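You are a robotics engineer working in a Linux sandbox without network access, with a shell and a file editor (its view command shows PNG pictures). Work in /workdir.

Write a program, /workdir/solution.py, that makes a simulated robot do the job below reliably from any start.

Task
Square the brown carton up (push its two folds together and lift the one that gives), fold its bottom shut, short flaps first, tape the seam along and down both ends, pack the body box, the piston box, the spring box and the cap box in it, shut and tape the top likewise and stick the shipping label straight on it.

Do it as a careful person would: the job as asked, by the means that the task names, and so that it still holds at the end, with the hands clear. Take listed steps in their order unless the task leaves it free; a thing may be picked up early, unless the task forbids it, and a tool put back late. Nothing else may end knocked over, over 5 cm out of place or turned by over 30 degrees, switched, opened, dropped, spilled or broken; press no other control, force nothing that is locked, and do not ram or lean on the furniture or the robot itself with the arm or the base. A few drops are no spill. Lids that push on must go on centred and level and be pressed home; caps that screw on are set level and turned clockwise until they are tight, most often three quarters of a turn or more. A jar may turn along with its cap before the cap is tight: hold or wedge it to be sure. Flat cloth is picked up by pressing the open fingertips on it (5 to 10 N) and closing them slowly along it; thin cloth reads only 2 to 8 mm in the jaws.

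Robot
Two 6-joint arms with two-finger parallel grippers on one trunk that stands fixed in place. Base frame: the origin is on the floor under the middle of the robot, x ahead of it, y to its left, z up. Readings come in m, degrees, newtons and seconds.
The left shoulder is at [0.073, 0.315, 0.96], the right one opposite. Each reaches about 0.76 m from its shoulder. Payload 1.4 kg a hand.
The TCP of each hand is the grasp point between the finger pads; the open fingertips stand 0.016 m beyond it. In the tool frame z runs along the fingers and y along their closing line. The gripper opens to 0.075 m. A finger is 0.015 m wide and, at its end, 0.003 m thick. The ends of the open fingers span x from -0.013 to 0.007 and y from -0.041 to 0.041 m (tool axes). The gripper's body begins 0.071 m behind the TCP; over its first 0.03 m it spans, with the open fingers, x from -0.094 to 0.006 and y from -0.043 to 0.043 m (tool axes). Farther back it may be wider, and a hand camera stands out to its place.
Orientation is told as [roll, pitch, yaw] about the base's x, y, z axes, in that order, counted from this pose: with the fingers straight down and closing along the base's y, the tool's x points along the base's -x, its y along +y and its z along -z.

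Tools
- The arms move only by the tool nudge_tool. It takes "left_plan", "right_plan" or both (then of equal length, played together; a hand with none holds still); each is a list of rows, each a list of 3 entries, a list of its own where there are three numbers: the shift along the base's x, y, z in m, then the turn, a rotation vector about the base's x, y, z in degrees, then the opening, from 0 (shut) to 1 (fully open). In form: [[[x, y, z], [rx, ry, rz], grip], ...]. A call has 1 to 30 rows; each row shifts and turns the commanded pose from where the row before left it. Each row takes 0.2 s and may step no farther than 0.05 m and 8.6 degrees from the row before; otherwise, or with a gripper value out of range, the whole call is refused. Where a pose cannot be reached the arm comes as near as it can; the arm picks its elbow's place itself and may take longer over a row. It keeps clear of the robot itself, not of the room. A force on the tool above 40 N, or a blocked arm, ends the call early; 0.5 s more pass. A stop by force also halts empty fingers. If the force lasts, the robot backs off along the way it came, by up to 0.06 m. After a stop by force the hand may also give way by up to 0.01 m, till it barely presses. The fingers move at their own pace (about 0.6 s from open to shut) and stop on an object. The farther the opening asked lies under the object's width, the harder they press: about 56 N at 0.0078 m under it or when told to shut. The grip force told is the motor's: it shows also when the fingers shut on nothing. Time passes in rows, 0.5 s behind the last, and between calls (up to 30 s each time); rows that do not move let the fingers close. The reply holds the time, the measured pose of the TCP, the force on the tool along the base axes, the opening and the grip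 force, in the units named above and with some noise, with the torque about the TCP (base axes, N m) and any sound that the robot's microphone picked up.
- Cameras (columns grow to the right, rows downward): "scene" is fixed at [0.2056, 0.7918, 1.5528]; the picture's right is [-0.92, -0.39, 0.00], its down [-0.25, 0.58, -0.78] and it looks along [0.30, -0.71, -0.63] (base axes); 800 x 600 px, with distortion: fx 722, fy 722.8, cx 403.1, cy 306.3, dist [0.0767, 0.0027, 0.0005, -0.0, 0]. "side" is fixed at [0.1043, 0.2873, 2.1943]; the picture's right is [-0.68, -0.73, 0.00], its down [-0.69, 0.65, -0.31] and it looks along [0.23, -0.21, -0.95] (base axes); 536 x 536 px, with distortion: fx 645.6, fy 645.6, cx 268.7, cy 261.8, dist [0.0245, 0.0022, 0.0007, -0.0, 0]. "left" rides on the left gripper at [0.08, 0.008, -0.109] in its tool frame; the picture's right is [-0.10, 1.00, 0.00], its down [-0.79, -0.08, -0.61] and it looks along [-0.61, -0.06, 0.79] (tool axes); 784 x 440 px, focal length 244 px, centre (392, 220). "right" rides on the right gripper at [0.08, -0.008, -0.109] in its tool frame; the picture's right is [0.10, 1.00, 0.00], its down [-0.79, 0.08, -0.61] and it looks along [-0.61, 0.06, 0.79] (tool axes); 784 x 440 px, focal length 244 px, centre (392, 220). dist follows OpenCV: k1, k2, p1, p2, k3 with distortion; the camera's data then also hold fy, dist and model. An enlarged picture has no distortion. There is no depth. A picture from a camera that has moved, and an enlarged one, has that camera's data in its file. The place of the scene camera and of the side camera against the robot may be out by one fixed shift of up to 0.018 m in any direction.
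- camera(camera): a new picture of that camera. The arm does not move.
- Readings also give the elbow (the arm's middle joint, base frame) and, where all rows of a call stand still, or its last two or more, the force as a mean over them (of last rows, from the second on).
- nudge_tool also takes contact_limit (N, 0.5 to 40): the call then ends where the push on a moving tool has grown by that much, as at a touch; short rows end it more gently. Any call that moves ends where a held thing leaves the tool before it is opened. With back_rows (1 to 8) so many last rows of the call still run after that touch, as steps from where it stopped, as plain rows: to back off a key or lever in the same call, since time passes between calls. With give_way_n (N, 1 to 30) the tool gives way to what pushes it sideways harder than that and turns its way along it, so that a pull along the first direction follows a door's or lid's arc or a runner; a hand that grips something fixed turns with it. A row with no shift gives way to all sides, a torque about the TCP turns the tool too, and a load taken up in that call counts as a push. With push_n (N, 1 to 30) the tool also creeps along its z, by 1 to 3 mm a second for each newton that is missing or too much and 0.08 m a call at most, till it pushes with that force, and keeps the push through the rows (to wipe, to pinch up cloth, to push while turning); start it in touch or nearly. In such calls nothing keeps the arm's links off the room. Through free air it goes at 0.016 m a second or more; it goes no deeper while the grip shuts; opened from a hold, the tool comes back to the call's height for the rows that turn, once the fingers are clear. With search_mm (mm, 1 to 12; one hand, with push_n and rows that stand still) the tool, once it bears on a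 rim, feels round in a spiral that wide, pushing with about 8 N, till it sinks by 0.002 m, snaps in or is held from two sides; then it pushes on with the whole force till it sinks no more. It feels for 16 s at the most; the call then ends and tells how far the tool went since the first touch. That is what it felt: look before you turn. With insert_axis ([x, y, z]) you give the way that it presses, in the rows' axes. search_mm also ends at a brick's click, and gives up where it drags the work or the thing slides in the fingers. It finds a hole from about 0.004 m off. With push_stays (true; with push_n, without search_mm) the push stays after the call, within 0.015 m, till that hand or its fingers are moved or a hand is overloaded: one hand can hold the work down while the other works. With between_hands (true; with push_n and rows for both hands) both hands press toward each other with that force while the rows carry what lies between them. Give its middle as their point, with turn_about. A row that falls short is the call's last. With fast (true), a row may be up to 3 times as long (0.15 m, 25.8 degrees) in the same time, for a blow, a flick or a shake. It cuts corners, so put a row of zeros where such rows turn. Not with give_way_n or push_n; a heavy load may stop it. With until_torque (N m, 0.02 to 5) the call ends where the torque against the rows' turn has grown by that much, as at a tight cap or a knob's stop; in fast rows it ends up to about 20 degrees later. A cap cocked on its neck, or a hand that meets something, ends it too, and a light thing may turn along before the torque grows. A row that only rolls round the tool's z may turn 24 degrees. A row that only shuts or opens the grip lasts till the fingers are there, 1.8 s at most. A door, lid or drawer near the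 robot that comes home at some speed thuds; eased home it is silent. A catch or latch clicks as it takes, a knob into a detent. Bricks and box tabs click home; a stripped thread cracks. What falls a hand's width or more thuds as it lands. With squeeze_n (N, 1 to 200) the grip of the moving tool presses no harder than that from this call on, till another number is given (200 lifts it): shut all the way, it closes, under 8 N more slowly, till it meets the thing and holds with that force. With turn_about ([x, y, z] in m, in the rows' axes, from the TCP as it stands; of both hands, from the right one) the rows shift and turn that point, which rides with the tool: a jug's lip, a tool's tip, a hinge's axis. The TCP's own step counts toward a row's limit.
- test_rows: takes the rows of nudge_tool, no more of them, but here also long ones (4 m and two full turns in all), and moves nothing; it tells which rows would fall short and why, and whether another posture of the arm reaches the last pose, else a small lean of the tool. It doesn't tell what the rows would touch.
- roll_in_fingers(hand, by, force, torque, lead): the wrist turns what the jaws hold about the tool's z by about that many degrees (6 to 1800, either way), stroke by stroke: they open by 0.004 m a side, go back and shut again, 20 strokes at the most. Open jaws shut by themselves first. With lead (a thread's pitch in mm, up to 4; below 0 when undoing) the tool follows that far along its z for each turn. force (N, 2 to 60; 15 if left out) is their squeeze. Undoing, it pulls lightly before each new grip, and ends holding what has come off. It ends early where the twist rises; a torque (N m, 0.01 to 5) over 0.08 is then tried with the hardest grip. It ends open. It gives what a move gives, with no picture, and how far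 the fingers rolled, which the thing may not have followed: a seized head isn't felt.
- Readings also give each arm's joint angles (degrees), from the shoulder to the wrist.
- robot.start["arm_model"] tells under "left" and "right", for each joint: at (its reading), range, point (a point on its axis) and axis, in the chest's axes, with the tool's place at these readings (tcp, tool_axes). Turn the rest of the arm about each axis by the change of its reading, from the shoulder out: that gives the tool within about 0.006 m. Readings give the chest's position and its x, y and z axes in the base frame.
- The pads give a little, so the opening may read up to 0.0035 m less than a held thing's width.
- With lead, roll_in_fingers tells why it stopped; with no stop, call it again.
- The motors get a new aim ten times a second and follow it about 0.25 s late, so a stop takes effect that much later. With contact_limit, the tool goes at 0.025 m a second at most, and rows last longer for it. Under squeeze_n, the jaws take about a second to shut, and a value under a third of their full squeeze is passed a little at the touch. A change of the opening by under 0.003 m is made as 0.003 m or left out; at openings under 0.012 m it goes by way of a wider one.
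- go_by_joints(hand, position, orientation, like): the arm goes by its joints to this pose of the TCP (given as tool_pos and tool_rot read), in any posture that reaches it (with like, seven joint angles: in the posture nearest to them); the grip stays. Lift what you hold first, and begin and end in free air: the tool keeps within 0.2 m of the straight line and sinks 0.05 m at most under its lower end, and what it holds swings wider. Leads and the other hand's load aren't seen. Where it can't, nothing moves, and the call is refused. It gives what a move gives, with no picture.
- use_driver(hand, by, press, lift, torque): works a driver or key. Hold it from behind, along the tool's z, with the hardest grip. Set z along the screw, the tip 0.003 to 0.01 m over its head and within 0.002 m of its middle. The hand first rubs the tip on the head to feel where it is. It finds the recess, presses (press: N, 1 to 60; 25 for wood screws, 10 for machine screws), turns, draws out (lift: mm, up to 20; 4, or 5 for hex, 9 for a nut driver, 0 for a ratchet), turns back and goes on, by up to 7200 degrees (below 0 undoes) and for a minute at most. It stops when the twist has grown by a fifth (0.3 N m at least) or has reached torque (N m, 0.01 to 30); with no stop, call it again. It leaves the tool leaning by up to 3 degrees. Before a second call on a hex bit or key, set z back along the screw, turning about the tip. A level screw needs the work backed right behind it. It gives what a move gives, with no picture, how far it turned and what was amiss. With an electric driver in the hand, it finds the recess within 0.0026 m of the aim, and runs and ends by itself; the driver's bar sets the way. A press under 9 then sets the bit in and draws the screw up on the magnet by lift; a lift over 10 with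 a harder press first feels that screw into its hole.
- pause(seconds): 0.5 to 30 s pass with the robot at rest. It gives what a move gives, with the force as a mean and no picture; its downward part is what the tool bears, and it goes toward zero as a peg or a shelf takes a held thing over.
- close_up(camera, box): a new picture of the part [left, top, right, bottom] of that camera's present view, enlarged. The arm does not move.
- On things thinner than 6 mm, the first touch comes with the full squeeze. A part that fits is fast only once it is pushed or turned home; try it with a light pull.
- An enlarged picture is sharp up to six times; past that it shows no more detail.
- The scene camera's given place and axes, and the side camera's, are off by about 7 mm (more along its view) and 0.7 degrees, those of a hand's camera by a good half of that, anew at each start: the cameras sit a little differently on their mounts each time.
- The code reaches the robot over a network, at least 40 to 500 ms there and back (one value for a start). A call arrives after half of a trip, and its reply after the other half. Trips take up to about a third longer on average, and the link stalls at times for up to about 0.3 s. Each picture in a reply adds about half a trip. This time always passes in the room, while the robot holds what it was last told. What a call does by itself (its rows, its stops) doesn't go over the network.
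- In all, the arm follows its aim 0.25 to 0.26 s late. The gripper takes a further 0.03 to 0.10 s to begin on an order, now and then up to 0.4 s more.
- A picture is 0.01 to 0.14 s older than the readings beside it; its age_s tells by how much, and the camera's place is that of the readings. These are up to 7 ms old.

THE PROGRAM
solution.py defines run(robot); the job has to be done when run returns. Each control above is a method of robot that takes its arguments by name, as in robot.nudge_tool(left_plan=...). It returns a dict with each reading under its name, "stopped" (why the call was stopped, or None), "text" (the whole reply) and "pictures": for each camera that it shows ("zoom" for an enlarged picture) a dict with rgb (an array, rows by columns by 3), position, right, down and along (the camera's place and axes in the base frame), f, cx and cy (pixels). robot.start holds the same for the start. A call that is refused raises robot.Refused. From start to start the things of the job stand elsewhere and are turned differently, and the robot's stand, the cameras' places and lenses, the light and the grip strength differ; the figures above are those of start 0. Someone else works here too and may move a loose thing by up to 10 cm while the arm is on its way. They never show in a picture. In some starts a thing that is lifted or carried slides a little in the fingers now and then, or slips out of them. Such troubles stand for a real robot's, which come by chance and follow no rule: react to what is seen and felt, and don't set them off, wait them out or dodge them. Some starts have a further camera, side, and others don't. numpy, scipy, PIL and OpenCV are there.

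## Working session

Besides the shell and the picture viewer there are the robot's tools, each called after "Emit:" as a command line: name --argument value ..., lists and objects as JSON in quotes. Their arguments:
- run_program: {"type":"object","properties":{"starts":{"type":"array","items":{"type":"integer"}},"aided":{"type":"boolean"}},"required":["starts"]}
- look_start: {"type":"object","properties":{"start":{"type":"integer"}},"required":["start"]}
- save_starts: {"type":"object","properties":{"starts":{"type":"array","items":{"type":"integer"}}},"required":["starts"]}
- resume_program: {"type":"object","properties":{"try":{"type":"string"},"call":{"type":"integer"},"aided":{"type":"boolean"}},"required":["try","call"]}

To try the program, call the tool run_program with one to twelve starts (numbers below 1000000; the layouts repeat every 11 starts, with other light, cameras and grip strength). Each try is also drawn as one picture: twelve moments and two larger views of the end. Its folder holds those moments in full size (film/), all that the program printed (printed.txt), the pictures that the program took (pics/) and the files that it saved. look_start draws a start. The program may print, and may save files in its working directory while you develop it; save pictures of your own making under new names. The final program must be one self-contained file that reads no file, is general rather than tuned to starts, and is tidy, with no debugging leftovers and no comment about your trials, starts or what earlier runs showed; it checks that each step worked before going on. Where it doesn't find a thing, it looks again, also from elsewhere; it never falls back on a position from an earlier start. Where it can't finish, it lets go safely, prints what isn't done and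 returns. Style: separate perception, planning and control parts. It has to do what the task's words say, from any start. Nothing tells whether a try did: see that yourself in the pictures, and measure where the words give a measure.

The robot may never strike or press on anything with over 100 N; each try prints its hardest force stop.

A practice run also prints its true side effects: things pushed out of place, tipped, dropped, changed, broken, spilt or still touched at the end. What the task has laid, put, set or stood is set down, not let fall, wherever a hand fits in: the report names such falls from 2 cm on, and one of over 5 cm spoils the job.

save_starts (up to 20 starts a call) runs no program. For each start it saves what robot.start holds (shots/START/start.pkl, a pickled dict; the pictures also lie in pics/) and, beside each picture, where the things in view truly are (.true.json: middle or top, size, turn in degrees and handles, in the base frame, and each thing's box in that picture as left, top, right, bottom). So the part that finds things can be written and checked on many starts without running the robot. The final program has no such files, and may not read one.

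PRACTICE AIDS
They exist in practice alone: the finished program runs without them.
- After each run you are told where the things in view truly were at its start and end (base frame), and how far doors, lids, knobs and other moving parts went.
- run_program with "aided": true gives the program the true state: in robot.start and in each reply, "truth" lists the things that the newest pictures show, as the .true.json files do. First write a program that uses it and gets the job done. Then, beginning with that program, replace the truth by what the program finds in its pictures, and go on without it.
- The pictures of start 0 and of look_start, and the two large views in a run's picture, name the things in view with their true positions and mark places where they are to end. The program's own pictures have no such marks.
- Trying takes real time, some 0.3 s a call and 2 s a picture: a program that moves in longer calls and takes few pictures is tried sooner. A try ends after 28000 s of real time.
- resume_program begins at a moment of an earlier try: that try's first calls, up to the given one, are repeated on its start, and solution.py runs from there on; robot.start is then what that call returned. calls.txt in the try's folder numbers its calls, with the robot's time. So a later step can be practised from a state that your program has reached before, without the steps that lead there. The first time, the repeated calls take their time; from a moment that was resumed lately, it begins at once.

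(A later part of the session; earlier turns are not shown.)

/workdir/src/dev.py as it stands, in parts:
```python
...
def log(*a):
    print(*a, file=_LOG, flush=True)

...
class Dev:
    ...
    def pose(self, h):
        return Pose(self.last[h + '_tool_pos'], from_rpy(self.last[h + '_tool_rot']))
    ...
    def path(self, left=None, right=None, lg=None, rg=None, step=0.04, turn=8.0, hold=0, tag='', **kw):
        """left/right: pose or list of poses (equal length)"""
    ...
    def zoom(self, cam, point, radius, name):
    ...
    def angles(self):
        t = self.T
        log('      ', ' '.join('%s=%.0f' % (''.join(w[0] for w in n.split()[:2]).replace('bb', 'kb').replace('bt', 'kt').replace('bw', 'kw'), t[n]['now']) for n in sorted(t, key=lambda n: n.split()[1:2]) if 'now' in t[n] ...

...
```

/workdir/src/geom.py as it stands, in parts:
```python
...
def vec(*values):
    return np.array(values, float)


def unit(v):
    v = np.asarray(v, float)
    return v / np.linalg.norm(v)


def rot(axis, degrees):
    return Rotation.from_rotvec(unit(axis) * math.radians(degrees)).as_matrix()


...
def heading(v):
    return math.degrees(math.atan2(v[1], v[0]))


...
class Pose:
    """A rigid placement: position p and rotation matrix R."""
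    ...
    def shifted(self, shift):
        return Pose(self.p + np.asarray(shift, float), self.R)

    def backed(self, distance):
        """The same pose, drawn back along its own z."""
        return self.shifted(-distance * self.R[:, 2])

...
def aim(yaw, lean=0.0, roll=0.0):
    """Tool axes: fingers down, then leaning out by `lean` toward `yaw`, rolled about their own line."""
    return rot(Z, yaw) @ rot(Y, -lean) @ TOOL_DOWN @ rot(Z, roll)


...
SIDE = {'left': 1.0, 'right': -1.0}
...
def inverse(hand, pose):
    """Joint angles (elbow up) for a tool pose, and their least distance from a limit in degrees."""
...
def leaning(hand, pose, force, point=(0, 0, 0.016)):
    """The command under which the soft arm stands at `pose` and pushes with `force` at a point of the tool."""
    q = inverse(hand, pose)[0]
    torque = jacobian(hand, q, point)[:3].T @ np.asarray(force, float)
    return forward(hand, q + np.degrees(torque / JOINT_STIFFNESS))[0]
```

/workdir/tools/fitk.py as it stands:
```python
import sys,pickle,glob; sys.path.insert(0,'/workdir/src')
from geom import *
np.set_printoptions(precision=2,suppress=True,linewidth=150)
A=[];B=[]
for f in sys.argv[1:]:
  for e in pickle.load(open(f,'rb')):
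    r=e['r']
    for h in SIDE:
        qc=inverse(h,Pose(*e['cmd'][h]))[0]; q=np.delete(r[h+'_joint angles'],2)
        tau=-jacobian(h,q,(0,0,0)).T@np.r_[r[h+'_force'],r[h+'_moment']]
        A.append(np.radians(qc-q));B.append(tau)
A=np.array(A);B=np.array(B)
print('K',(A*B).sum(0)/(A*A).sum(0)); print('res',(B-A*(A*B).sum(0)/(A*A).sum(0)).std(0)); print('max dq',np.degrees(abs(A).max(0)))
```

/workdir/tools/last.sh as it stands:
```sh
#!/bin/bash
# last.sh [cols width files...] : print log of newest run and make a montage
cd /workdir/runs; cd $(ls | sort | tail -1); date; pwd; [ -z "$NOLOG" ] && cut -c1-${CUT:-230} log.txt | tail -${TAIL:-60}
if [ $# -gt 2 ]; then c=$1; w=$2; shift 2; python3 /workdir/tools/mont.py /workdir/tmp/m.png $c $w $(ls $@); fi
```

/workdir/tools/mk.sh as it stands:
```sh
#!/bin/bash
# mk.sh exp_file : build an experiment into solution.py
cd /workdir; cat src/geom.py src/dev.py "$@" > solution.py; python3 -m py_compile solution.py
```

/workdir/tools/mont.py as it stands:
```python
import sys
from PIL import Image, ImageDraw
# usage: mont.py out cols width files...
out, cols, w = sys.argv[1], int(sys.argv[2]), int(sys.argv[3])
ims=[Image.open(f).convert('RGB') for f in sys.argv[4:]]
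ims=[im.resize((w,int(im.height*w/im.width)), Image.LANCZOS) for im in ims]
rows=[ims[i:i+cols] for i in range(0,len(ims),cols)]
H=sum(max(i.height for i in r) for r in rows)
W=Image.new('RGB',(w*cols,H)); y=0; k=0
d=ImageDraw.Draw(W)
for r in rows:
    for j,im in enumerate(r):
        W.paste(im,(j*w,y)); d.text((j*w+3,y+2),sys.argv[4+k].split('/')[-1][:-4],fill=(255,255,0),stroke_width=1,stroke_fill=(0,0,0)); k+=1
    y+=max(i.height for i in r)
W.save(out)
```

Emit:
run_program --starts '[6]' --aided true

```text
start 6: the program ran to its end; ended at 37 s after 17 calls; force stops 0; side effects: carton left is still touched; carton right is still touched; carton right top is still touched; picture: runs/008_start6/film.png
truly, at the start (base frame, m): brown carton middle [0.403, 0.165, 0.742], turned -90.0 degrees; body box middle [0.337, 0.437, 0.762], turned -88.0 degrees; brown carton inside top [0.361, 0.165, 0.818], turned -90.0 degrees; piston box middle [0.337, 0.349, 0.762], turned -93.0 degrees; spring box middle [0.459, 0.437, 0.762], turned -91.0 degrees; cap box middle [0.459, 0.349, 0.762], turned -87.0 degrees; shipping label middle [0.377, -0.33, 0.815], turned -90.0 degrees; brown carton back bottom flap middle [0.317, 0.015, 0.751], turned to 0.0 degrees (shut 90.0, open 0.0); brown carton back wall middle [0.403, 0.015, 0.751], turned to 178.0 degrees (shut 90.0, open 0.0); brown carton front bottom flap middle [0.317, 0.165, 0.742], turned to 0.0 degrees (shut 90.0, open 0.0); brown carton left bottom flap middle [0.321, 0.195, 0.748], turned to 0.0 degrees (shut 90.0, open 0.0); grey goods tray middle [0.398, 0.393, 0.745], turned -90.0 degrees; brown carton left wall middle [0.403, 0.195, 0.748], turned to 2.0 degrees (shut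 90.0, open 0.0); brown carton back top flap middle [0.49, 0.015, 0.751], turned to 0.0 degrees (shut 90.0, open 0.0); brown carton front top flap middle [0.49, 0.165, 0.742], turned to 0.0 degrees (shut 90.0, open 0.0); brown carton left top flap middle [0.486, 0.195, 0.748], turned to 0.0 degrees (shut 90.0, open 0.0)
truly, at the end (base frame, m): brown carton middle [0.392, 0.21, 0.806], turned -87.0 degrees; body box middle [0.339, 0.471, 0.762], turned -88.0 degrees; brown carton inside top [0.347, 0.254, 0.866], turned -87.0 degrees; piston box middle [0.339, 0.385, 0.762], turned -93.0 degrees; spring box middle [0.462, 0.47, 0.762], turned -92.0 degrees; cap box middle [0.46, 0.384, 0.762], turned -88.0 degrees; shipping label middle [0.377, -0.33, 0.815], turned -90.0 degrees; brown carton right wall middle [0.4, 0.069, 0.918], turned to 2.1 degrees (shut 90.0, open 0.0); brown carton back wall middle [0.398, 0.097, 0.905], turned to 177.9 degrees (shut 90.0, open 0.0); brown carton left wall middle [0.391, 0.238, 0.793], turned to 2.1 degrees (shut 90.0, open 0.0); brown carton right bottom flap middle [0.317, 0.064, 0.917], turned to -0.1 degrees (shut 90.0, open 0.0); brown carton back bottom flap middle [0.312, 0.092, 0.903], turned to 0.0 degrees (shut 90.0, open 0.0); brown carton left top flap middle [0.473, 0.243, 0.794], turned to 0.0 degrees (shut 90.0, open 0.0); brown carton right top flap middle [0.482, 0.075, 0.92], turned to 1.1 degrees (shut 90.0, open 0.0); brown carton back top flap middle [0.484, 0.103, 0.907], turned to -0.7 degrees (shut 90.0, open 0.0); brown carton front top flap middle [0.479, 0.216, 0.807], turned to -0.0 degrees (shut 90.0, open 0.0)
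truly, parts that move: brown carton back bottom flap turns from 90 (shut) to 0 (open) degrees: 0 at the start, 0 to 0 on the way, 0 at the end; brown carton back wall turns from 90 (shut) to 0 (open) degrees: 178 at the start, 177.9 to 178 on the way, 177.9 at the end; brown carton front bottom flap turns from 90 (shut) to 0 (open) degrees: 0 at the start, 0 to 0 on the way, 0 at the end; brown carton left bottom flap turns from 90 (shut) to 0 (open) degrees: 0 at the start, 0 to 0 on the way, 0 at the end; brown carton left wall turns from 90 (shut) to 0 (open) degrees: 2 at the start, 2 to 2.1 on the way, 2.1 at the end; brown carton back top flap turns from 90 (shut) to 0 (open) degrees: 0 at the start, -0.7 to 0 on the way, -0.7 at the end; brown carton front top flap turns from 90 (shut) to 0 (open) degrees: 0 at the start, 0 to 0 on the way, -0 at the end; brown carton left top flap turns from 90 (shut) to 0 (open) degrees: 0 at the start, 0 to 0 on the way, 0 at the end
```

```bash
cd /workdir; tools/last.sh 3 500 'a?.png'; python3 tools/fitk.py runs/008*/hist.pkl
```

```text
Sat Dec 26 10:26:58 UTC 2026
/workdir/runs/008_start6
began 10:24:14
1  l t2 397 297 880 | e -4 5 3 / 1 0 0 | F -2 0 0 | w0
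1  r t2 403 -113 887 | e 1 -0 10 / -0 -1 -1 | F -1 -1 1 | w0
2  l t3 404 297 783 | e 2 5 6 / 1 -1 -0 | F 0 1 0 | w0
2  r t3 403 -113 782 | e 1 -0 5 / -0 -1 -0 | F -0 0 0 | w0
3  l t5 405 295 756 | e 4 2 11 / 0 -1 -0 | F -0 1 7 | w0
3  r t5 404 -104 760 | e 3 8 15 / 2 -1 0 | F -2 2 5 | w0
4 F6 l t8 405 283 757 | e 13 27 6 / 4 -3 1 | F 2 7 7 | w0
4 F6 r t8 399 -87 755 | e -1 -11 -1 / -2 0 -0 | F -1 -2 0 | w0
5 F12 l t10 404 281 757 | e 18 50 -2 / 10 -4 1 | F 1 12 7 | w0
5 F12 r t10 399 -85 756 | e -4 -38 -14 / -8 1 -2 | F -1 -9 0 | w0
6 F18 l t13 403 279 757 | e 23 72 -12 / 16 -5 1 | F -0 19 5 | w0
6 F18 r t13 398 -84 756 | e -4 -63 -29 / -14 2 -4 | F -1 -15 1 | w0
       kb=0 fb=0 lb=0 kt=0 ft=0 lt=0 kw=178 lw=2 | [0.405, 0.174, 0.742] -91.0 0
8 F24 l t16 403 277 758 | e 29 92 -22 / 21 -7 2 | F 0 26 7 | w0
8 F24 r t16 398 -82 757 | e -2 -87 -46 / -20 3 -7 | F -1 -20 0 | w0
       kb=0 fb=0 lb=0 kt=0 ft=0 lt=0 kw=178 lw=2 | [0.405, 0.174, 0.742] -91.0 0
10 F30 l t18 402 276 758 | e 35 111 -35 / 27 -9 2 | F 1 31 8 | w0
10 F30 r t18 398 -80 757 | e 3 -108 -65 / -26 3 -10 | F -0 -26 0 | w0
       kb=0 fb=0 lb=0 kt=0 ft=0 lt=0 kw=178 lw=2 | [0.405, 0.174, 0.742] -91.0 0
12 F35 l t20 405 286 757 | e 44 138 -48 / 36 -12 0 | F -1 3 4 | w0
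12 F35 r t20 396 -90 754 | e 7 -135 -85 / -34 2 -12 | F -1 -4 4 | w0
   STOP stopped in row 6 (left hand): the arm was blocked (hand on something outside); the commanded pose is now the measured one ['stops so far: 1', 'stopped in row 6 (left hand): the arm was blocked (hand on something outside); 
       kb=0 fb=0 lb=0 kt=0 ft=0 lt=0 kw=178 lw=2 | [0.405, 0.174, 0.742] -91.0 0
16 lift r t36 393 52 895 | e 3 2 3 / 4 3 -1 | F 1 -3 2 | w0
    None ['stops so far: 1']
       kb=0 fb=0 lb=0 kt=-1 ft=-0 lt=0 rt=1 kw=178 lw=2 | [0.392, 0.21, 0.806] -87.0 38
K [53.47 53.07 58.41  6.45  5.69  5.32]
res [2.44 1.13 0.99 0.54 1.26 0.3 ]
max dq [ 8.34  2.36  3.08 17.79 35.91  9.28]
```

View /workdir/tmp/m.png

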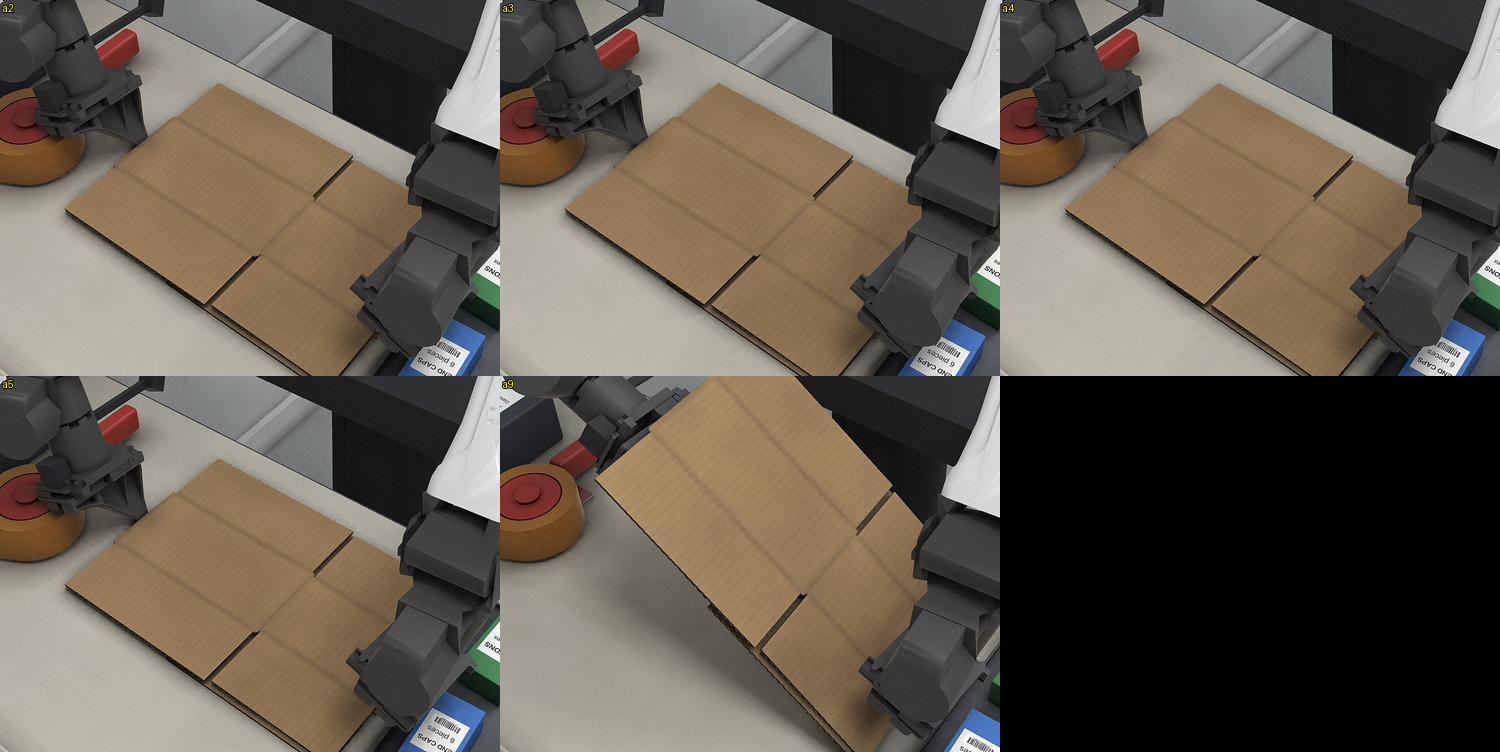

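```bash
cd /workdir
cat > exp/e6.py <<'EOF'
def run(robot):
    d = Dev(robot)
    c = d.T['brown carton']
    C = Pose(c['centre'], rot(Z, c['yaw']))
    ex, ey = C.R[:,0], C.R[:,1]
    def tip(p, R): return Pose(C * p, R).backed(0.016)
    RL = aim(-50, 35); RR = aim(20, 25, 0)
    RR = rot(ex, 25) @ aim(heading(ey)+80, 0)
    log(RR[:,2], inverse('right', tip(vec(0.2,-0.14,0),RR)))
    d.path(left=tip(vec(0.10,0.02,0.1),RL), right=tip(vec(0.2,-0.14,0.1),RR), lg=0, rg=0)
    d.path(left=tip(vec(0.10,0.02,0.03),RL), right=tip(vec(0.2,-0.14,0.02),RR), hold=1)
    d.path(left=leaning('left',tip(vec(0.10,0.02,0.01),RL),-12*Z), right=leaning('right',tip(vec(0.2,-0.14,-0.002),RR),-3*Z), step=0.008, hold=2)
    d.path(right=leaning('right',tip(vec(0.2,-0.126,-0.002),RR),-3*Z+5*ey), step=0.005, hold=2)
    d.zoom('scene', C*vec(0.15,-0.05,0.03), 0.15, 'a0'); d.angles()
    def at(th):
        t = math.radians(th); k=min(1,th/45)
        u = vec(0,-math.cos(t),math.sin(t))
        r = 0.078-0.012*k
        return leaning('right', tip(vec(0.2,-0.048,0.009)+r*u+vec(0,0,-0.009*(1-k)), rot(ex,25*k)@RR), -(4-4*k)*(C.R@u))
    d.path(right=[at(t) for t in range(0,46,3)], hold=2)
    d.zoom('scene', C*vec(0.15,-0.05,0.03), 0.15, 'a1'); d.angles()
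    d.path(right=[at(t) for t in range(50,101,5)], hold=2)
    d.zoom('scene', C*vec(0.15,-0.05,0.03), 0.15, 'a2'); d.angles()
    d.path(right=at(100).shifted(-0.08*ey+0.03*Z), hold=3)
    d.zoom('scene', C*vec(0.15,-0.05,0.03), 0.15, 'a3'); d.angles()
    robot.pause(seconds=10)
    d.zoom('scene', C*vec(0.15,-0.05,0.03), 0.15, 'a4'); d.angles()
EOF
tools/mk.sh exp/e6.py
```

```text
(no output)
```

Emit:
run_program --starts '[6]' --aided true

```text
start 6: the program ran to its end; ended at 32 s after 13 calls; force stops 0; side effects: carton back is still touched; picture: runs/009_start6/film.png
truly, at the start (base frame, m): brown carton middle [0.403, 0.165, 0.742], turned -90.0 degrees; body box middle [0.337, 0.437, 0.762], turned -88.0 degrees; brown carton inside top [0.361, 0.165, 0.818], turned -90.0 degrees; piston box middle [0.337, 0.349, 0.762], turned -93.0 degrees; spring box middle [0.459, 0.437, 0.762], turned -91.0 degrees; cap box middle [0.459, 0.349, 0.762], turned -87.0 degrees; shipping label middle [0.377, -0.33, 0.815], turned -90.0 degrees; brown carton back bottom flap middle [0.317, 0.015, 0.751], turned to 0.0 degrees (shut 90.0, open 0.0); brown carton back wall middle [0.403, 0.015, 0.751], turned to 178.0 degrees (shut 90.0, open 0.0); brown carton front bottom flap middle [0.317, 0.165, 0.742], turned to 0.0 degrees (shut 90.0, open 0.0); brown carton left bottom flap middle [0.321, 0.195, 0.748], turned to 0.0 degrees (shut 90.0, open 0.0); grey goods tray middle [0.398, 0.393, 0.745], turned -90.0 degrees; brown carton left wall middle [0.403, 0.195, 0.748], turned to 2.0 degrees (shut 90.0, open 0.0); brown carton back top flap middle [0.49, 0.015, 0.751], turned to 0.0 degrees (shut 90.0, open 0.0); brown carton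 front top flap middle [0.49, 0.165, 0.742], turned to 0.0 degrees (shut 90.0, open 0.0); brown carton left top flap middle [0.486, 0.195, 0.748], turned to 0.0 degrees (shut 90.0, open 0.0)
truly, at the end (base frame, m): brown carton middle [0.404, 0.164, 0.742], turned -90.0 degrees; body box middle [0.337, 0.437, 0.762], turned -88.0 degrees; brown carton inside top [0.362, 0.164, 0.818], turned -90.0 degrees; piston box middle [0.337, 0.349, 0.762], turned -93.0 degrees; spring box middle [0.459, 0.437, 0.762], turned -91.0 degrees; cap box middle [0.459, 0.349, 0.762], turned -87.0 degrees; shipping label middle [0.377, -0.33, 0.815], turned -90.0 degrees; brown carton back wall middle [0.405, 0.015, 0.751], turned to 178.0 degrees (shut 90.0, open 0.0); brown carton right wall middle [0.405, -0.016, 0.744], turned to 2.0 degrees (shut 90.0, open 0.0); brown carton back top flap middle [0.491, 0.015, 0.751], turned to 0.0 degrees (shut 90.0, open 0.0); brown carton left wall middle [0.404, 0.195, 0.748], turned to 2.0 degrees (shut 90.0, open 0.0); brown carton back bottom flap middle [0.319, 0.014, 0.751], turned to -0.9 degrees (shut 90.0, open 0.0); brown carton right bottom flap middle [0.323, -0.016, 0.744], turned to -0.0 degrees (shut 90.0, open 0.0); brown carton front top flap middle [0.491, 0.165, 0.742], turned to 0.1 degrees (shut 90.0, open 0.0); brown carton front bottom flap middle [0.318, 0.164, 0.742], turned to 0.0 degrees (shut 90.0, open 0.0); brown carton left top flap middle [0.486, 0.195, 0.748], turned to 0.0 degrees (shut 90.0, open 0.0)
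truly, parts that move: brown carton back bottom flap turns from 90 (shut) to 0 (open) degrees: 0 at the start, -0.9 to 0.5 on the way, -0.9 at the end; brown carton back wall turns from 90 (shut) to 0 (open) degrees: 178 at the start, 178 to 178 on the way, 178 at the end; brown carton front bottom flap turns from 90 (shut) to 0 (open) degrees: 0 at the start, 0 to 0 on the way, 0 at the end; brown carton left bottom flap turns from 90 (shut) to 0 (open) degrees: 0 at the start, 0 to 0 on the way, 0 at the end; brown carton left wall turns from 90 (shut) to 0 (open) degrees: 2 at the start, 2 to 2 on the way, 2 at the end; brown carton back top flap turns from 90 (shut) to 0 (open) degrees: 0 at the start, 0 to 0 on the way, 0 at the end; brown carton front top flap turns from 90 (shut) to 0 (open) degrees: 0 at the start, 0 to 0.1 on the way, 0.1 at the end; brown carton left top flap turns from 90 (shut) to 0 (open) degrees: 0 at the start, 0 to 0 on the way, 0 at the end
```

```bash
cd /workdir; tools/last.sh 3 450 'a?.png'
```

```text
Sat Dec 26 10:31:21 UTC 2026
/workdir/runs/009_start6
began 10:29:30
[ 0.4226  0.     -0.9063] (array([ 66.6855,  33.355 , 121.8653,  14.3232, 112.8369, -15.4321]), np.float64(53.13472962041497))
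1  l t3 414 76 855 | e -3 4 -0 / 1 1 1 | F -1 1 0 | w0
1  r t3 255 -35 853 | e -1 -0 -3 / -0 1 -1 | F -0 1 1 | w0
2  l t4 421 72 790 | e 4 -0 5 / -0 -1 1 | F 0 1 0 | w0
2  r t4 255 -33 779 | e -1 2 3 / 1 0 -1 | F 0 -0 0 | w0
3  l t7 406 81 768 | e 39 -24 44 / -6 -8 -0 | F -4 2 20 | w0
3  r t7 254 -36 757 | e 3 2 9 / 0 -1 -0 | F -1 0 6 | w0
4  r t10 276 -35 757 | e -10 -4 -1 / -0 2 0 | F -2 -2 0 | w0
       kb=0 fb=0 lb=0 kt=0 ft=0 lt=0 kw=178 lw=2 | [0.404, 0.165, 0.742] -90.0 0
6  r t15 296 -37 804 | e -0 -2 -4 / -0 1 -0 | F 1 1 -0 | w0
       kb=-1 fb=0 lb=0 kt=0 ft=0 lt=0 kw=178 lw=2 | [0.404, 0.165, 0.742] -90.0 0
8  r t18 351 -39 828 | e -3 -4 1 / -1 0 -0 | F 0 -0 -0 | w0
       kb=-1 fb=0 lb=0 kt=0 ft=0 lt=0 kw=178 lw=2 | [0.404, 0.165, 0.742] -90.0 0
10  r t21 275 -34 851 | e 1 1 -5 / -0 1 0 | F 1 1 -0 | w0
       kb=-1 fb=0 lb=0 kt=0 ft=0 lt=0 kw=178 lw=2 | [0.404, 0.165, 0.742] -90.0 0
       kb=-1 fb=0 lb=0 kt=0 ft=0 lt=0 kw=178 lw=2 | [0.404, 0.164, 0.742] -90.0 0
```

View /workdir/tmp/m.png

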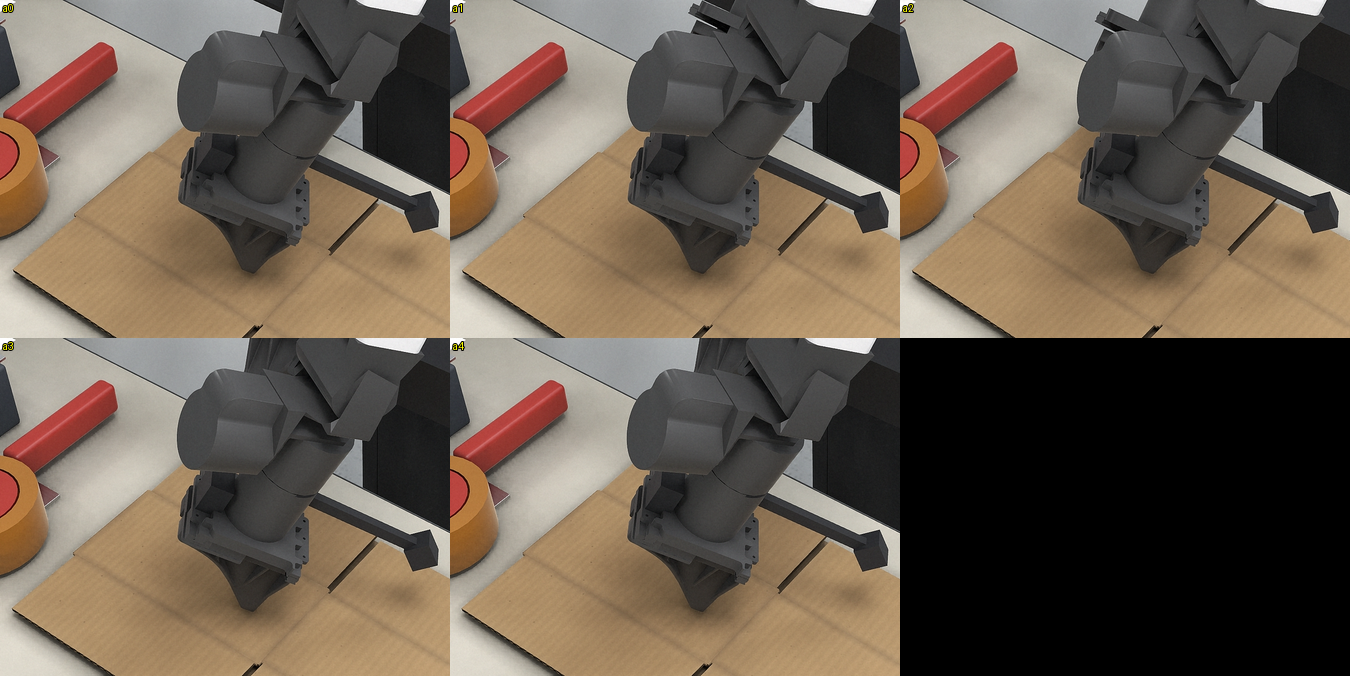

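```bash
cd /workdir && cat > exp/e6.py <<'EOF'
def run(robot):
    d = Dev(robot)
    c = d.T['brown carton']
    C = Pose(c['centre'], rot(Z, c['yaw']))
    ex, ey = C.R[:,0], C.R[:,1]
    def tip(p, R): return Pose(C * p, R).backed(0.016)
    RL = aim(-40, 40)
    RR = rot(ex, 55) @ aim(heading(ey)+90, 0)
    log(RR[:,2], inverse('right', tip(vec(0.2,-0.14,0),RR)))
    d.path(left=tip(vec(0.02,0.03,0.1),RL), right=tip(vec(0.2,-0.145,0.1),RR), lg=0, rg=0)
    d.path(left=tip(vec(0.02,0.03,0.02),RL), right=tip(vec(0.2,-0.145,0.02),RR), hold=1)
    d.path(left=tip(vec(0.02,0.03,-0.035),RL), right=tip(vec(0.2,-0.145,-0.012),RR), step=0.008, hold=2)
    d.path(right=tip(vec(0.2,-0.105,-0.008),RR), step=0.005, hold=2)
    d.zoom('scene', C*vec(0.15,-0.05,0.03), 0.13, 'a0'); d.angles()
    def at(th):
        t = math.radians(th); k=min(1,th/45)
        u = vec(0,-math.cos(t),math.sin(t))
        r = 0.057
        return tip(vec(0.2,-0.048,0.009)+r*u+vec(0,0,-0.017*(1-k)), RR)
    d.path(right=[at(t) for t in range(0,46,3)], hold=2)
    d.zoom('scene', C*vec(0.15,-0.05,0.03), 0.13, 'a1'); d.angles()
    d.path(right=[at(t) for t in range(50,91,5)], hold=2)
    d.zoom('scene', C*vec(0.15,-0.05,0.03), 0.13, 'a2'); d.angles()
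    d.path(right=at(90).shifted(-0.08*ey+0.03*Z), hold=3)
    d.zoom('scene', C*vec(0.15,-0.05,0.03), 0.13, 'a3'); d.angles()
    robot.pause(seconds=10)
    d.path(left=tip(vec(-0.1,0.03,0.2),RL))
    d.zoom('scene', C*vec(0.15,-0.05,0.03), 0.13, 'a4'); d.angles()
EOF
tools/mk.sh exp/e6.py
```

```text
(no output)
```

Emit:
run_program --starts '[5]' --aided true

```text
start 5: the program ran to its end; ended at 33 s after 14 calls; force stops 0; side effects: none; picture: runs/010_start5/film.png
truly, at the start (base frame, m): brown carton middle [0.545, 0.173, 0.742], turned -88.0 degrees; body box middle [0.437, 0.437, 0.762], turned -88.0 degrees; brown carton inside top [0.503, 0.172, 0.818], turned -88.0 degrees; piston box middle [0.437, 0.349, 0.762], turned -93.0 degrees; spring box middle [0.559, 0.437, 0.762], turned -91.0 degrees; cap box middle [0.559, 0.349, 0.762], turned -87.0 degrees; shipping label middle [0.433, -0.351, 0.815], turned -106.0 degrees; brown carton back bottom flap middle [0.464, 0.021, 0.751], turned to 0.0 degrees (shut 90.0, open 0.0); brown carton right bottom flap middle [0.468, -0.009, 0.744], turned to -0.0 degrees (shut 90.0, open 0.0); brown carton front bottom flap middle [0.459, 0.171, 0.742], turned to 0.0 degrees (shut 90.0, open 0.0); brown carton left bottom flap middle [0.462, 0.201, 0.748], turned to 0.0 degrees (shut 90.0, open 0.0); brown carton back wall middle [0.55, 0.023, 0.751], turned to 178.0 degrees (shut 90.0, open 0.0); brown carton left wall middle [0.544, 0.203, 0.748], turned to 2.0 degrees (shut 90.0, open 0.0); red tape gun middle [0.538, -0.175, 0.769], turned -2.0 degrees; grey goods tray middle [0.498, 0.393, 0.745], turned -90.0 degrees; brown carton back top flap middle [0.636, 0.026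, 0.751], turned to 0.0 degrees (shut 90.0, open 0.0)
truly, at the end (base frame, m): brown carton middle [0.551, 0.18, 0.742], turned -85.0 degrees; body box middle [0.437, 0.437, 0.762], turned -88.0 degrees; brown carton inside top [0.509, 0.176, 0.818], turned -85.0 degrees; piston box middle [0.437, 0.349, 0.762], turned -93.0 degrees; spring box middle [0.559, 0.437, 0.762], turned -91.0 degrees; cap box middle [0.559, 0.349, 0.762], turned -87.0 degrees; shipping label middle [0.433, -0.351, 0.815], turned -106.0 degrees; brown carton back bottom flap middle [0.479, 0.023, 0.751], turned to 0.0 degrees (shut 90.0, open 0.0); brown carton right bottom flap middle [0.486, -0.007, 0.744], turned to -0.0 degrees (shut 90.0, open 0.0); brown carton back wall middle [0.565, 0.031, 0.751], turned to 178.0 degrees (shut 90.0, open 0.0); brown carton left wall middle [0.548, 0.21, 0.748], turned to 2.0 degrees (shut 90.0, open 0.0); brown carton left top flap middle [0.63, 0.218, 0.748], turned to 0.0 degrees (shut 90.0, open 0.0); red tape gun middle [0.538, -0.175, 0.769], turned -2.0 degrees; brown carton left bottom flap middle [0.466, 0.202, 0.748], turned to 0.0 degrees (shut 90.0, open 0.0); brown carton front top flap middle [0.637, 0.188, 0.742], turned to 0.1 degrees (shut 90.0, open 0.0); brown carton front bottom flap middle [0.465, 0.172, 0.742], turned to 0.0 degrees (shut 90.0, open 0.0)
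truly, parts that move: brown carton back bottom flap turns from 90 (shut) to 0 (open) degrees: 0 at the start, 0 to 0 on the way, 0 at the end; brown carton right bottom flap turns from 90 (shut) to 0 (open) degrees: -0 at the start, -0 to -0 on the way, -0 at the end; brown carton front bottom flap turns from 90 (shut) to 0 (open) degrees: 0 at the start, 0 to 0 on the way, 0 at the end; brown carton left bottom flap turns from 90 (shut) to 0 (open) degrees: 0 at the start, 0 to 0 on the way, 0 at the end; brown carton back wall turns from 90 (shut) to 0 (open) degrees: 178 at the start, 178 to 178 on the way, 178 at the end; brown carton left wall turns from 90 (shut) to 0 (open) degrees: 2 at the start, 2 to 2 on the way, 2 at the end; brown carton back top flap turns from 90 (shut) to 0 (open) degrees: 0 at the start, 0 to 0 on the way, 0 at the end; brown carton left top flap turns from 90 (shut) to 0 (open) degrees: 0 at the start, 0 to 0 on the way, 0 at the end
```

```bash
cd /workdir; tools/last.sh 3 450 'a?.png'
```

```text
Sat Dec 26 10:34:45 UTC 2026
/workdir/runs/010_start5
began 10:33:05
[ 0.8187  0.0286 -0.5736] (array([ 56.7483,  48.6474, 121.2957, -29.4412, 131.9853, -50.9392]), np.float64(46.01470570729654))
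1  l t4 565 165 859 | e -3 4 5 / 0 0 0 | F -1 -0 0 | w0
1  r t4 391 -28 849 | e -3 4 -2 / -0 1 0 | F 0 1 -1 | w0
2  l t5 571 162 782 | e 3 2 8 / 0 -1 0 | F -0 0 0 | w0
2  r t5 392 -30 778 | e -2 3 7 / 0 0 0 | F 1 1 0 | w0
3  l t7 597 154 767 | e 29 -7 47 / -2 -7 -1 | F -4 1 11 | w0
3  r t7 392 -32 746 | e -2 1 6 / 0 0 0 | F -3 -1 2 | w0
4  r t10 431 -31 748 | e -3 0 5 / 0 -0 -0 | F -2 -0 -0 | w0
       kb=0 rb=-0 fb=0 lb=0 kt=0 lt=0 ft=0 kw=178 lw=2 | [0.573, 0.165, 0.742] -91.0 0
6  r t14 446 -33 792 | e -5 -2 -8 / -1 0 -0 | F -0 -0 -1 | w0
       kb=0 rb=-0 fb=0 lb=0 kt=0 lt=0 ft=0 kw=178 lw=2 | [0.573, 0.165, 0.742] -91.0 0
8  r t18 488 -29 819 | e -3 -0 2 / 0 -1 -0 | F -0 -0 -0 | w0
       kb=0 rb=-0 fb=0 lb=0 kt=0 lt=0 ft=0 kw=178 lw=2 | [0.573, 0.165, 0.742] -91.0 0
10  r t20 412 -29 843 | e 1 3 -4 / 0 0 0 | F 1 0 -0 | w0
       kb=0 rb=-0 fb=0 lb=0 kt=0 lt=0 ft=0 kw=178 lw=2 | [0.573, 0.165, 0.742] -91.0 0
12  l t32 561 280 942 | e -2 -0 -12 / 0 2 0 | F -2 -0 -1 | w0
       kb=0 rb=-0 fb=0 lb=0 kt=0 lt=0 ft=0 kw=178 lw=2 | [0.551, 0.18, 0.742] -85.0 0
```

View /workdir/tmp/m.png

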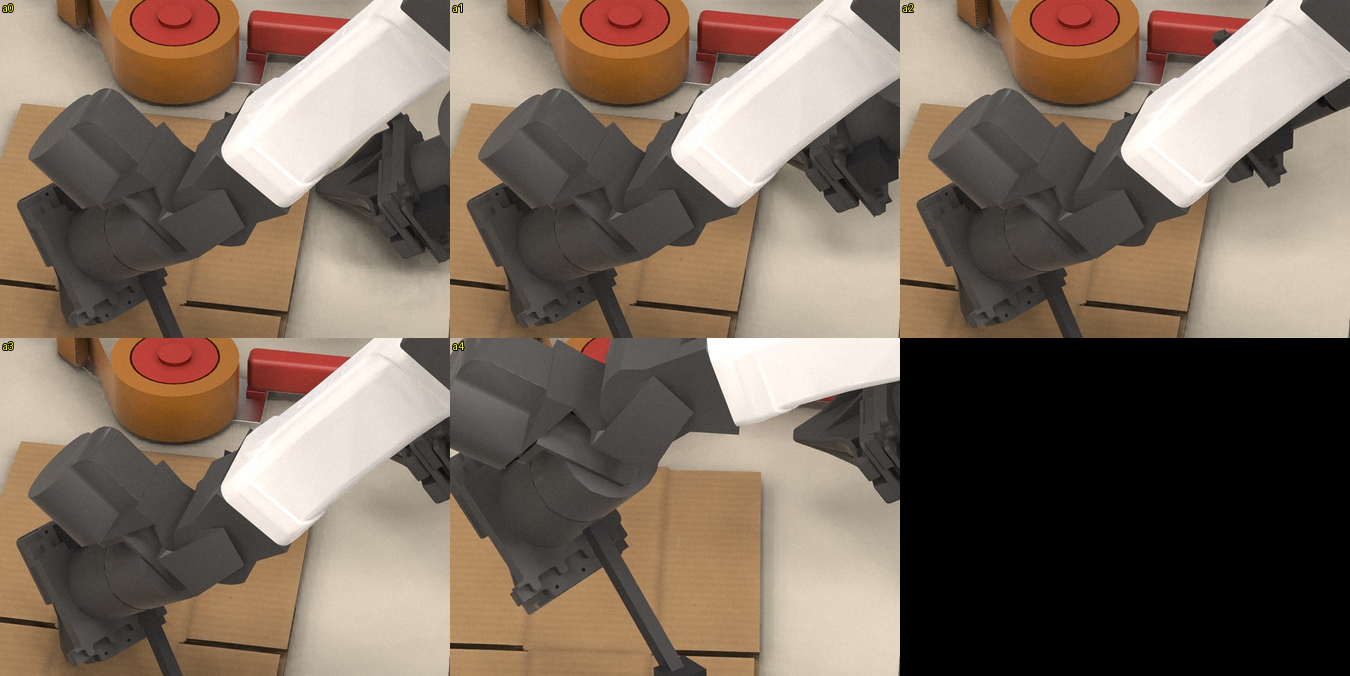

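```bash
cd /workdir && cat >> src/dev.py <<'EOF'
    def carton(self):
        c = self.T['brown carton']
        return Pose(c['centre'], rot(Z, c['yaw']))
    def settle(self, tag='settle', **goal):
        """Move to the goal, then correct the remaining error once."""
        self.path(**goal, hold=1, tag=tag)
        fix = {}
        for h, P in goal.items():
            if h in SIDE:
                P = P if isinstance(P, Pose) else P[-1]
                M = self.pose(h)
                fix[h] = Pose(2 * P.p - M.p, P.R)
        self.path(**fix, hold=1, tag=tag)
    def touch(self, tag='touch', force=4, **goal):
        """Move on to the goal, commanded with a small push along the way."""
        way = {}
        for h, P in goal.items():
            way[h] = leaning(h, P, force * unit(P.p - self.pose(h).p))
        self.path(**way, step=0.006, hold=1, tag=tag)
    def press(self, tag='press', **forces):
        self.path(**{h: leaning(h, self.pose(h), F) for h, F in forces.items()}, step=0.01, turn=3, hold=1, tag=tag)
EOF
cat > exp/e6.py <<'EOF'
def run(robot):
    d = Dev(robot)
    C = d.carton()
    ex, ey = C.R[:,0], C.R[:,1]
    def tip(p, R): return Pose(C * p, R).backed(0.016)
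    RL = aim(-40, 35)
    RR = rot(ex, 55) @ aim(heading(ey)+90, 0)
    d.path(left=tip(vec(0.04,0.03,0.1),RL), right=tip(vec(0.2,-0.145,0.1),RR), lg=0, rg=0)
    d.path(left=tip(vec(0.04,0.03,0.02),RL), right=tip(vec(0.2,-0.145,0.02),RR), hold=1)
    d.touch(left=tip(vec(0.04,0.03,0.008),RL), right=tip(vec(0.2,-0.145,-0.004),RR))
    d.press(left=-15*Z)
    d.angles(); C = d.carton()
    d.path(right=leaning('right',tip(vec(0.2,-0.120,-0.002),RR), 5*ey-3*Z), step=0.005, hold=2)
    d.zoom('scene', C*vec(0.15,-0.05,0.03), 0.13, 'a0'); d.angles()
    def at(th):
        t = math.radians(th); k=min(1,th/30)
        u = vec(0,-math.cos(t),math.sin(t))
        r = 0.070-0.015*k
        return leaning('right',tip(vec(0.2,-0.048,0.009)+r*u+vec(0,0,-0.011*(1-k)), RR), (1-k)*(5*ey)+1.5*Z)
    for t0 in (0,15,30,45,60,75):
        d.path(right=[at(t) for t in range(t0,t0+16,3)], hold=3); d.angles()
    d.zoom('scene', C*vec(0.15,-0.05,0.03), 0.13, 'a2'); d.angles()
    d.path(right=at(90).shifted(-0.08*ey+0.03*Z), hold=3); d.angles()
    d.press(left=0*Z)
    d.path(left=tip(vec(-0.1,0.03,0.2),RL))
    d.zoom('scene', C*vec(0.15,-0.05,0.03), 0.13, 'a3'); d.angles()
    robot.pause(seconds=10)
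    d.zoom('side', C*vec(0.15,-0.05,0.03), 0.13, 'a4'); d.angles()
EOF
tools/mk.sh exp/e6.py
```

```text
(no output)
```

Emit:
run_program --starts '[5]' --aided true

```text
start 5: the program ran to its end; ended at 45 s after 19 calls; force stops 0; side effects: none; picture: runs/011_start5/film.png
truly, at the start (base frame, m): brown carton middle [0.545, 0.173, 0.742], turned -88.0 degrees; body box middle [0.437, 0.437, 0.762], turned -88.0 degrees; brown carton inside top [0.503, 0.172, 0.818], turned -88.0 degrees; piston box middle [0.437, 0.349, 0.762], turned -93.0 degrees; spring box middle [0.559, 0.437, 0.762], turned -91.0 degrees; cap box middle [0.559, 0.349, 0.762], turned -87.0 degrees; shipping label middle [0.433, -0.351, 0.815], turned -106.0 degrees; brown carton back bottom flap middle [0.464, 0.021, 0.751], turned to 0.0 degrees (shut 90.0, open 0.0); brown carton right bottom flap middle [0.468, -0.009, 0.744], turned to -0.0 degrees (shut 90.0, open 0.0); brown carton front bottom flap middle [0.459, 0.171, 0.742], turned to 0.0 degrees (shut 90.0, open 0.0); brown carton left bottom flap middle [0.462, 0.201, 0.748], turned to 0.0 degrees (shut 90.0, open 0.0); brown carton back wall middle [0.55, 0.023, 0.751], turned to 178.0 degrees (shut 90.0, open 0.0); brown carton left wall middle [0.544, 0.203, 0.748], turned to 2.0 degrees (shut 90.0, open 0.0); red tape gun middle [0.538, -0.175, 0.769], turned -2.0 degrees; grey goods tray middle [0.498, 0.393, 0.745], turned -90.0 degrees; brown carton back top flap middle [0.636, 0.026, 0.751], turned to 0.0 degrees (shut 90.0, open 0.0)
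truly, at the end (base frame, m): brown carton middle [0.554, 0.172, 0.742], turned -80.0 degrees; body box middle [0.437, 0.437, 0.762], turned -88.0 degrees; brown carton inside top [0.512, 0.164, 0.819], turned -80.0 degrees; piston box middle [0.437, 0.349, 0.762], turned -93.0 degrees; spring box middle [0.559, 0.437, 0.762], turned -91.0 degrees; cap box middle [0.559, 0.349, 0.762], turned -87.0 degrees; shipping label middle [0.433, -0.351, 0.815], turned -106.0 degrees; brown carton back bottom flap middle [0.496, 0.009, 0.751], turned to 0.5 degrees (shut 90.0, open 0.0); brown carton right bottom flap middle [0.505, -0.02, 0.744], turned to -0.1 degrees (shut 90.0, open 0.0); brown carton back wall middle [0.581, 0.025, 0.751], turned to 178.0 degrees (shut 90.0, open 0.0); brown carton left wall middle [0.548, 0.202, 0.748], turned to 2.0 degrees (shut 90.0, open 0.0); brown carton left top flap middle [0.629, 0.217, 0.749], turned to -0.8 degrees (shut 90.0, open 0.0); brown carton front bottom flap middle [0.469, 0.156, 0.742], turned to -0.0 degrees (shut 90.0, open 0.0); red tape gun middle [0.538, -0.175, 0.769], turned -2.0 degrees; brown carton front top flap middle [0.639, 0.188, 0.742], turned to 1.0 degrees (shut 90.0, open 0.0); brown carton left bottom flap middle [0.467, 0.187, 0.748], turned to 0.1 degrees (shut 90.0, open 0.0)
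truly, parts that move: brown carton back bottom flap turns from 90 (shut) to 0 (open) degrees: 0 at the start, -14.8 to 0.5 on the way, 0.5 at the end; brown carton right bottom flap turns from 90 (shut) to 0 (open) degrees: -0 at the start, -0.1 to -0 on the way, -0.1 at the end; brown carton front bottom flap turns from 90 (shut) to 0 (open) degrees: 0 at the start, 0 to 0 on the way, -0 at the end; brown carton left bottom flap turns from 90 (shut) to 0 (open) degrees: 0 at the start, 0 to 0.1 on the way, 0.1 at the end; brown carton back wall turns from 90 (shut) to 0 (open) degrees: 178 at the start, 178 to 178 on the way, 178 at the end; brown carton left wall turns from 90 (shut) to 0 (open) degrees: 2 at the start, 2 to 2 on the way, 2 at the end; brown carton back top flap turns from 90 (shut) to 0 (open) degrees: 0 at the start, -2.5 to 0 on the way, -1.1 at the end; brown carton front top flap turns from 90 (shut) to 0 (open) degrees: 0 at the start, 0 to 5.3 on the way, 1 at the end
```

```bash
cd /workdir; tools/last.sh 4 380 'a?.png'
```

```text
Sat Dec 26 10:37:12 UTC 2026
/workdir/runs/011_start5
began 10:36:01
1  l t4 567 144 859 | e -2 4 4 / 1 -0 0 | F -2 0 -0 | w0
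1  r t4 392 -28 850 | e -2 4 -1 / -0 0 0 | F 0 2 -1 | w0
2  l t5 573 141 783 | e 3 1 7 / 0 -1 0 | F 1 -0 0 | w0
2  r t5 392 -28 778 | e -2 4 7 / 1 -0 0 | F 1 1 0 | w0
3 touch l t7 566 142 769 | e 20 -2 29 / -1 -5 0 | F -2 1 8 | w0
3 touch r t7 386 -40 746 | e 2 2 16 / 0 -2 -0 | F -3 -1 7 | w0
4 press l t10 562 144 766 | e 72 -24 66 / -6 -16 -1 | F 1 -0 14 | w0
       kb=0 rb=-0 fb=0 lb=0 kt=0 ft=0 lt=0 kw=178 lw=2 | [0.545, 0.173, 0.742] -88.0 0
5  r t12 419 -33 749 | e -6 -1 1 / -0 0 -0 | F -1 -1 0 | w0
       kb=0 rb=-0 fb=0 lb=0 kt=0 ft=0 lt=0 kw=178 lw=2 | [0.545, 0.173, 0.742] -88.0 0
7  r t15 424 -35 760 | e -17 -8 -25 / -3 4 1 | F -2 0 -3 | w0
       kb=-8 rb=-0 fb=0 lb=0 kt=0 ft=0 lt=0 kw=178 lw=2 | [0.546, 0.173, 0.742] -87.0 0
8  r t18 428 -37 767 | e -20 -8 -29 / -3 5 1 | F -3 0 -4 | w0
       kb=-10 rb=-0 fb=0 lb=0 kt=-0 ft=1 lt=-1 kw=178 lw=2 | [0.547, 0.172, 0.743] -87.0 1
9  r t20 434 -40 774 | e -22 -11 -34 / -3 5 1 | F -3 -2 -4 | w0
       kb=-11 rb=-0 fb=0 lb=0 kt=-2 ft=2 lt=-2 kw=178 lw=2 | [0.549, 0.172, 0.744] -86.0 2
10  r t22 444 -43 779 | e -24 -15 -38 / -4 6 0 | F -4 -2 -3 | w0
       kb=-12 rb=-0 fb=0 lb=0 kt=-2 ft=3 lt=-3 kw=178 lw=2 | [0.551, 0.171, 0.745] -84.0 3
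11  r t25 455 -46 784 | e -26 -19 -39 / -5 7 0 | F -3 -1 -4 | w0
       kb=-13 rb=-0 fb=0 lb=0 kt=-2 ft=4 lt=-4 kw=178 lw=2 | [0.554, 0.171, 0.746] -82.0 4
12  r t27 469 -48 791 | e -26 -22 -34 / -5 7 -1 | F -4 -3 -3 | w0
       kb=-15 rb=-0 fb=0 lb=0 kt=-2 ft=5 lt=-5 kw=178 lw=2 | [0.557, 0.171, 0.748] -79.0 5
       kb=-15 rb=-0 fb=0 lb=0 kt=-2 ft=5 lt=-5 kw=178 lw=2 | [0.557, 0.171, 0.748] -79.0 5
14  r t29 416 -30 849 | e 1 -1 -6 / -0 1 0 | F 1 0 0 | w0
       kb=0 rb=-0 fb=-0 lb=0 kt=-1 ft=1 lt=-1 kw=178 lw=2 | [0.554, 0.172, 0.742] -80.0 0
15 press l t32 576 146 771 | e 4 -0 5 / -0 -1 0 | F 0 1 1 | w0
16  l t34 563 279 946 | e -1 -1 -9 / 1 1 0 | F -1 1 -0 | w0
       kb=0 rb=-0 fb=-0 lb=0 kt=-1 ft=1 lt=-1 kw=178 lw=2 | [0.554, 0.172, 0.742] -80.0 0
       kb=0 rb=-0 fb=-0 lb=0 kt=-1 ft=1 lt=-1 kw=178 lw=2 | [0.554, 0.172, 0.742] -80.0 0
```

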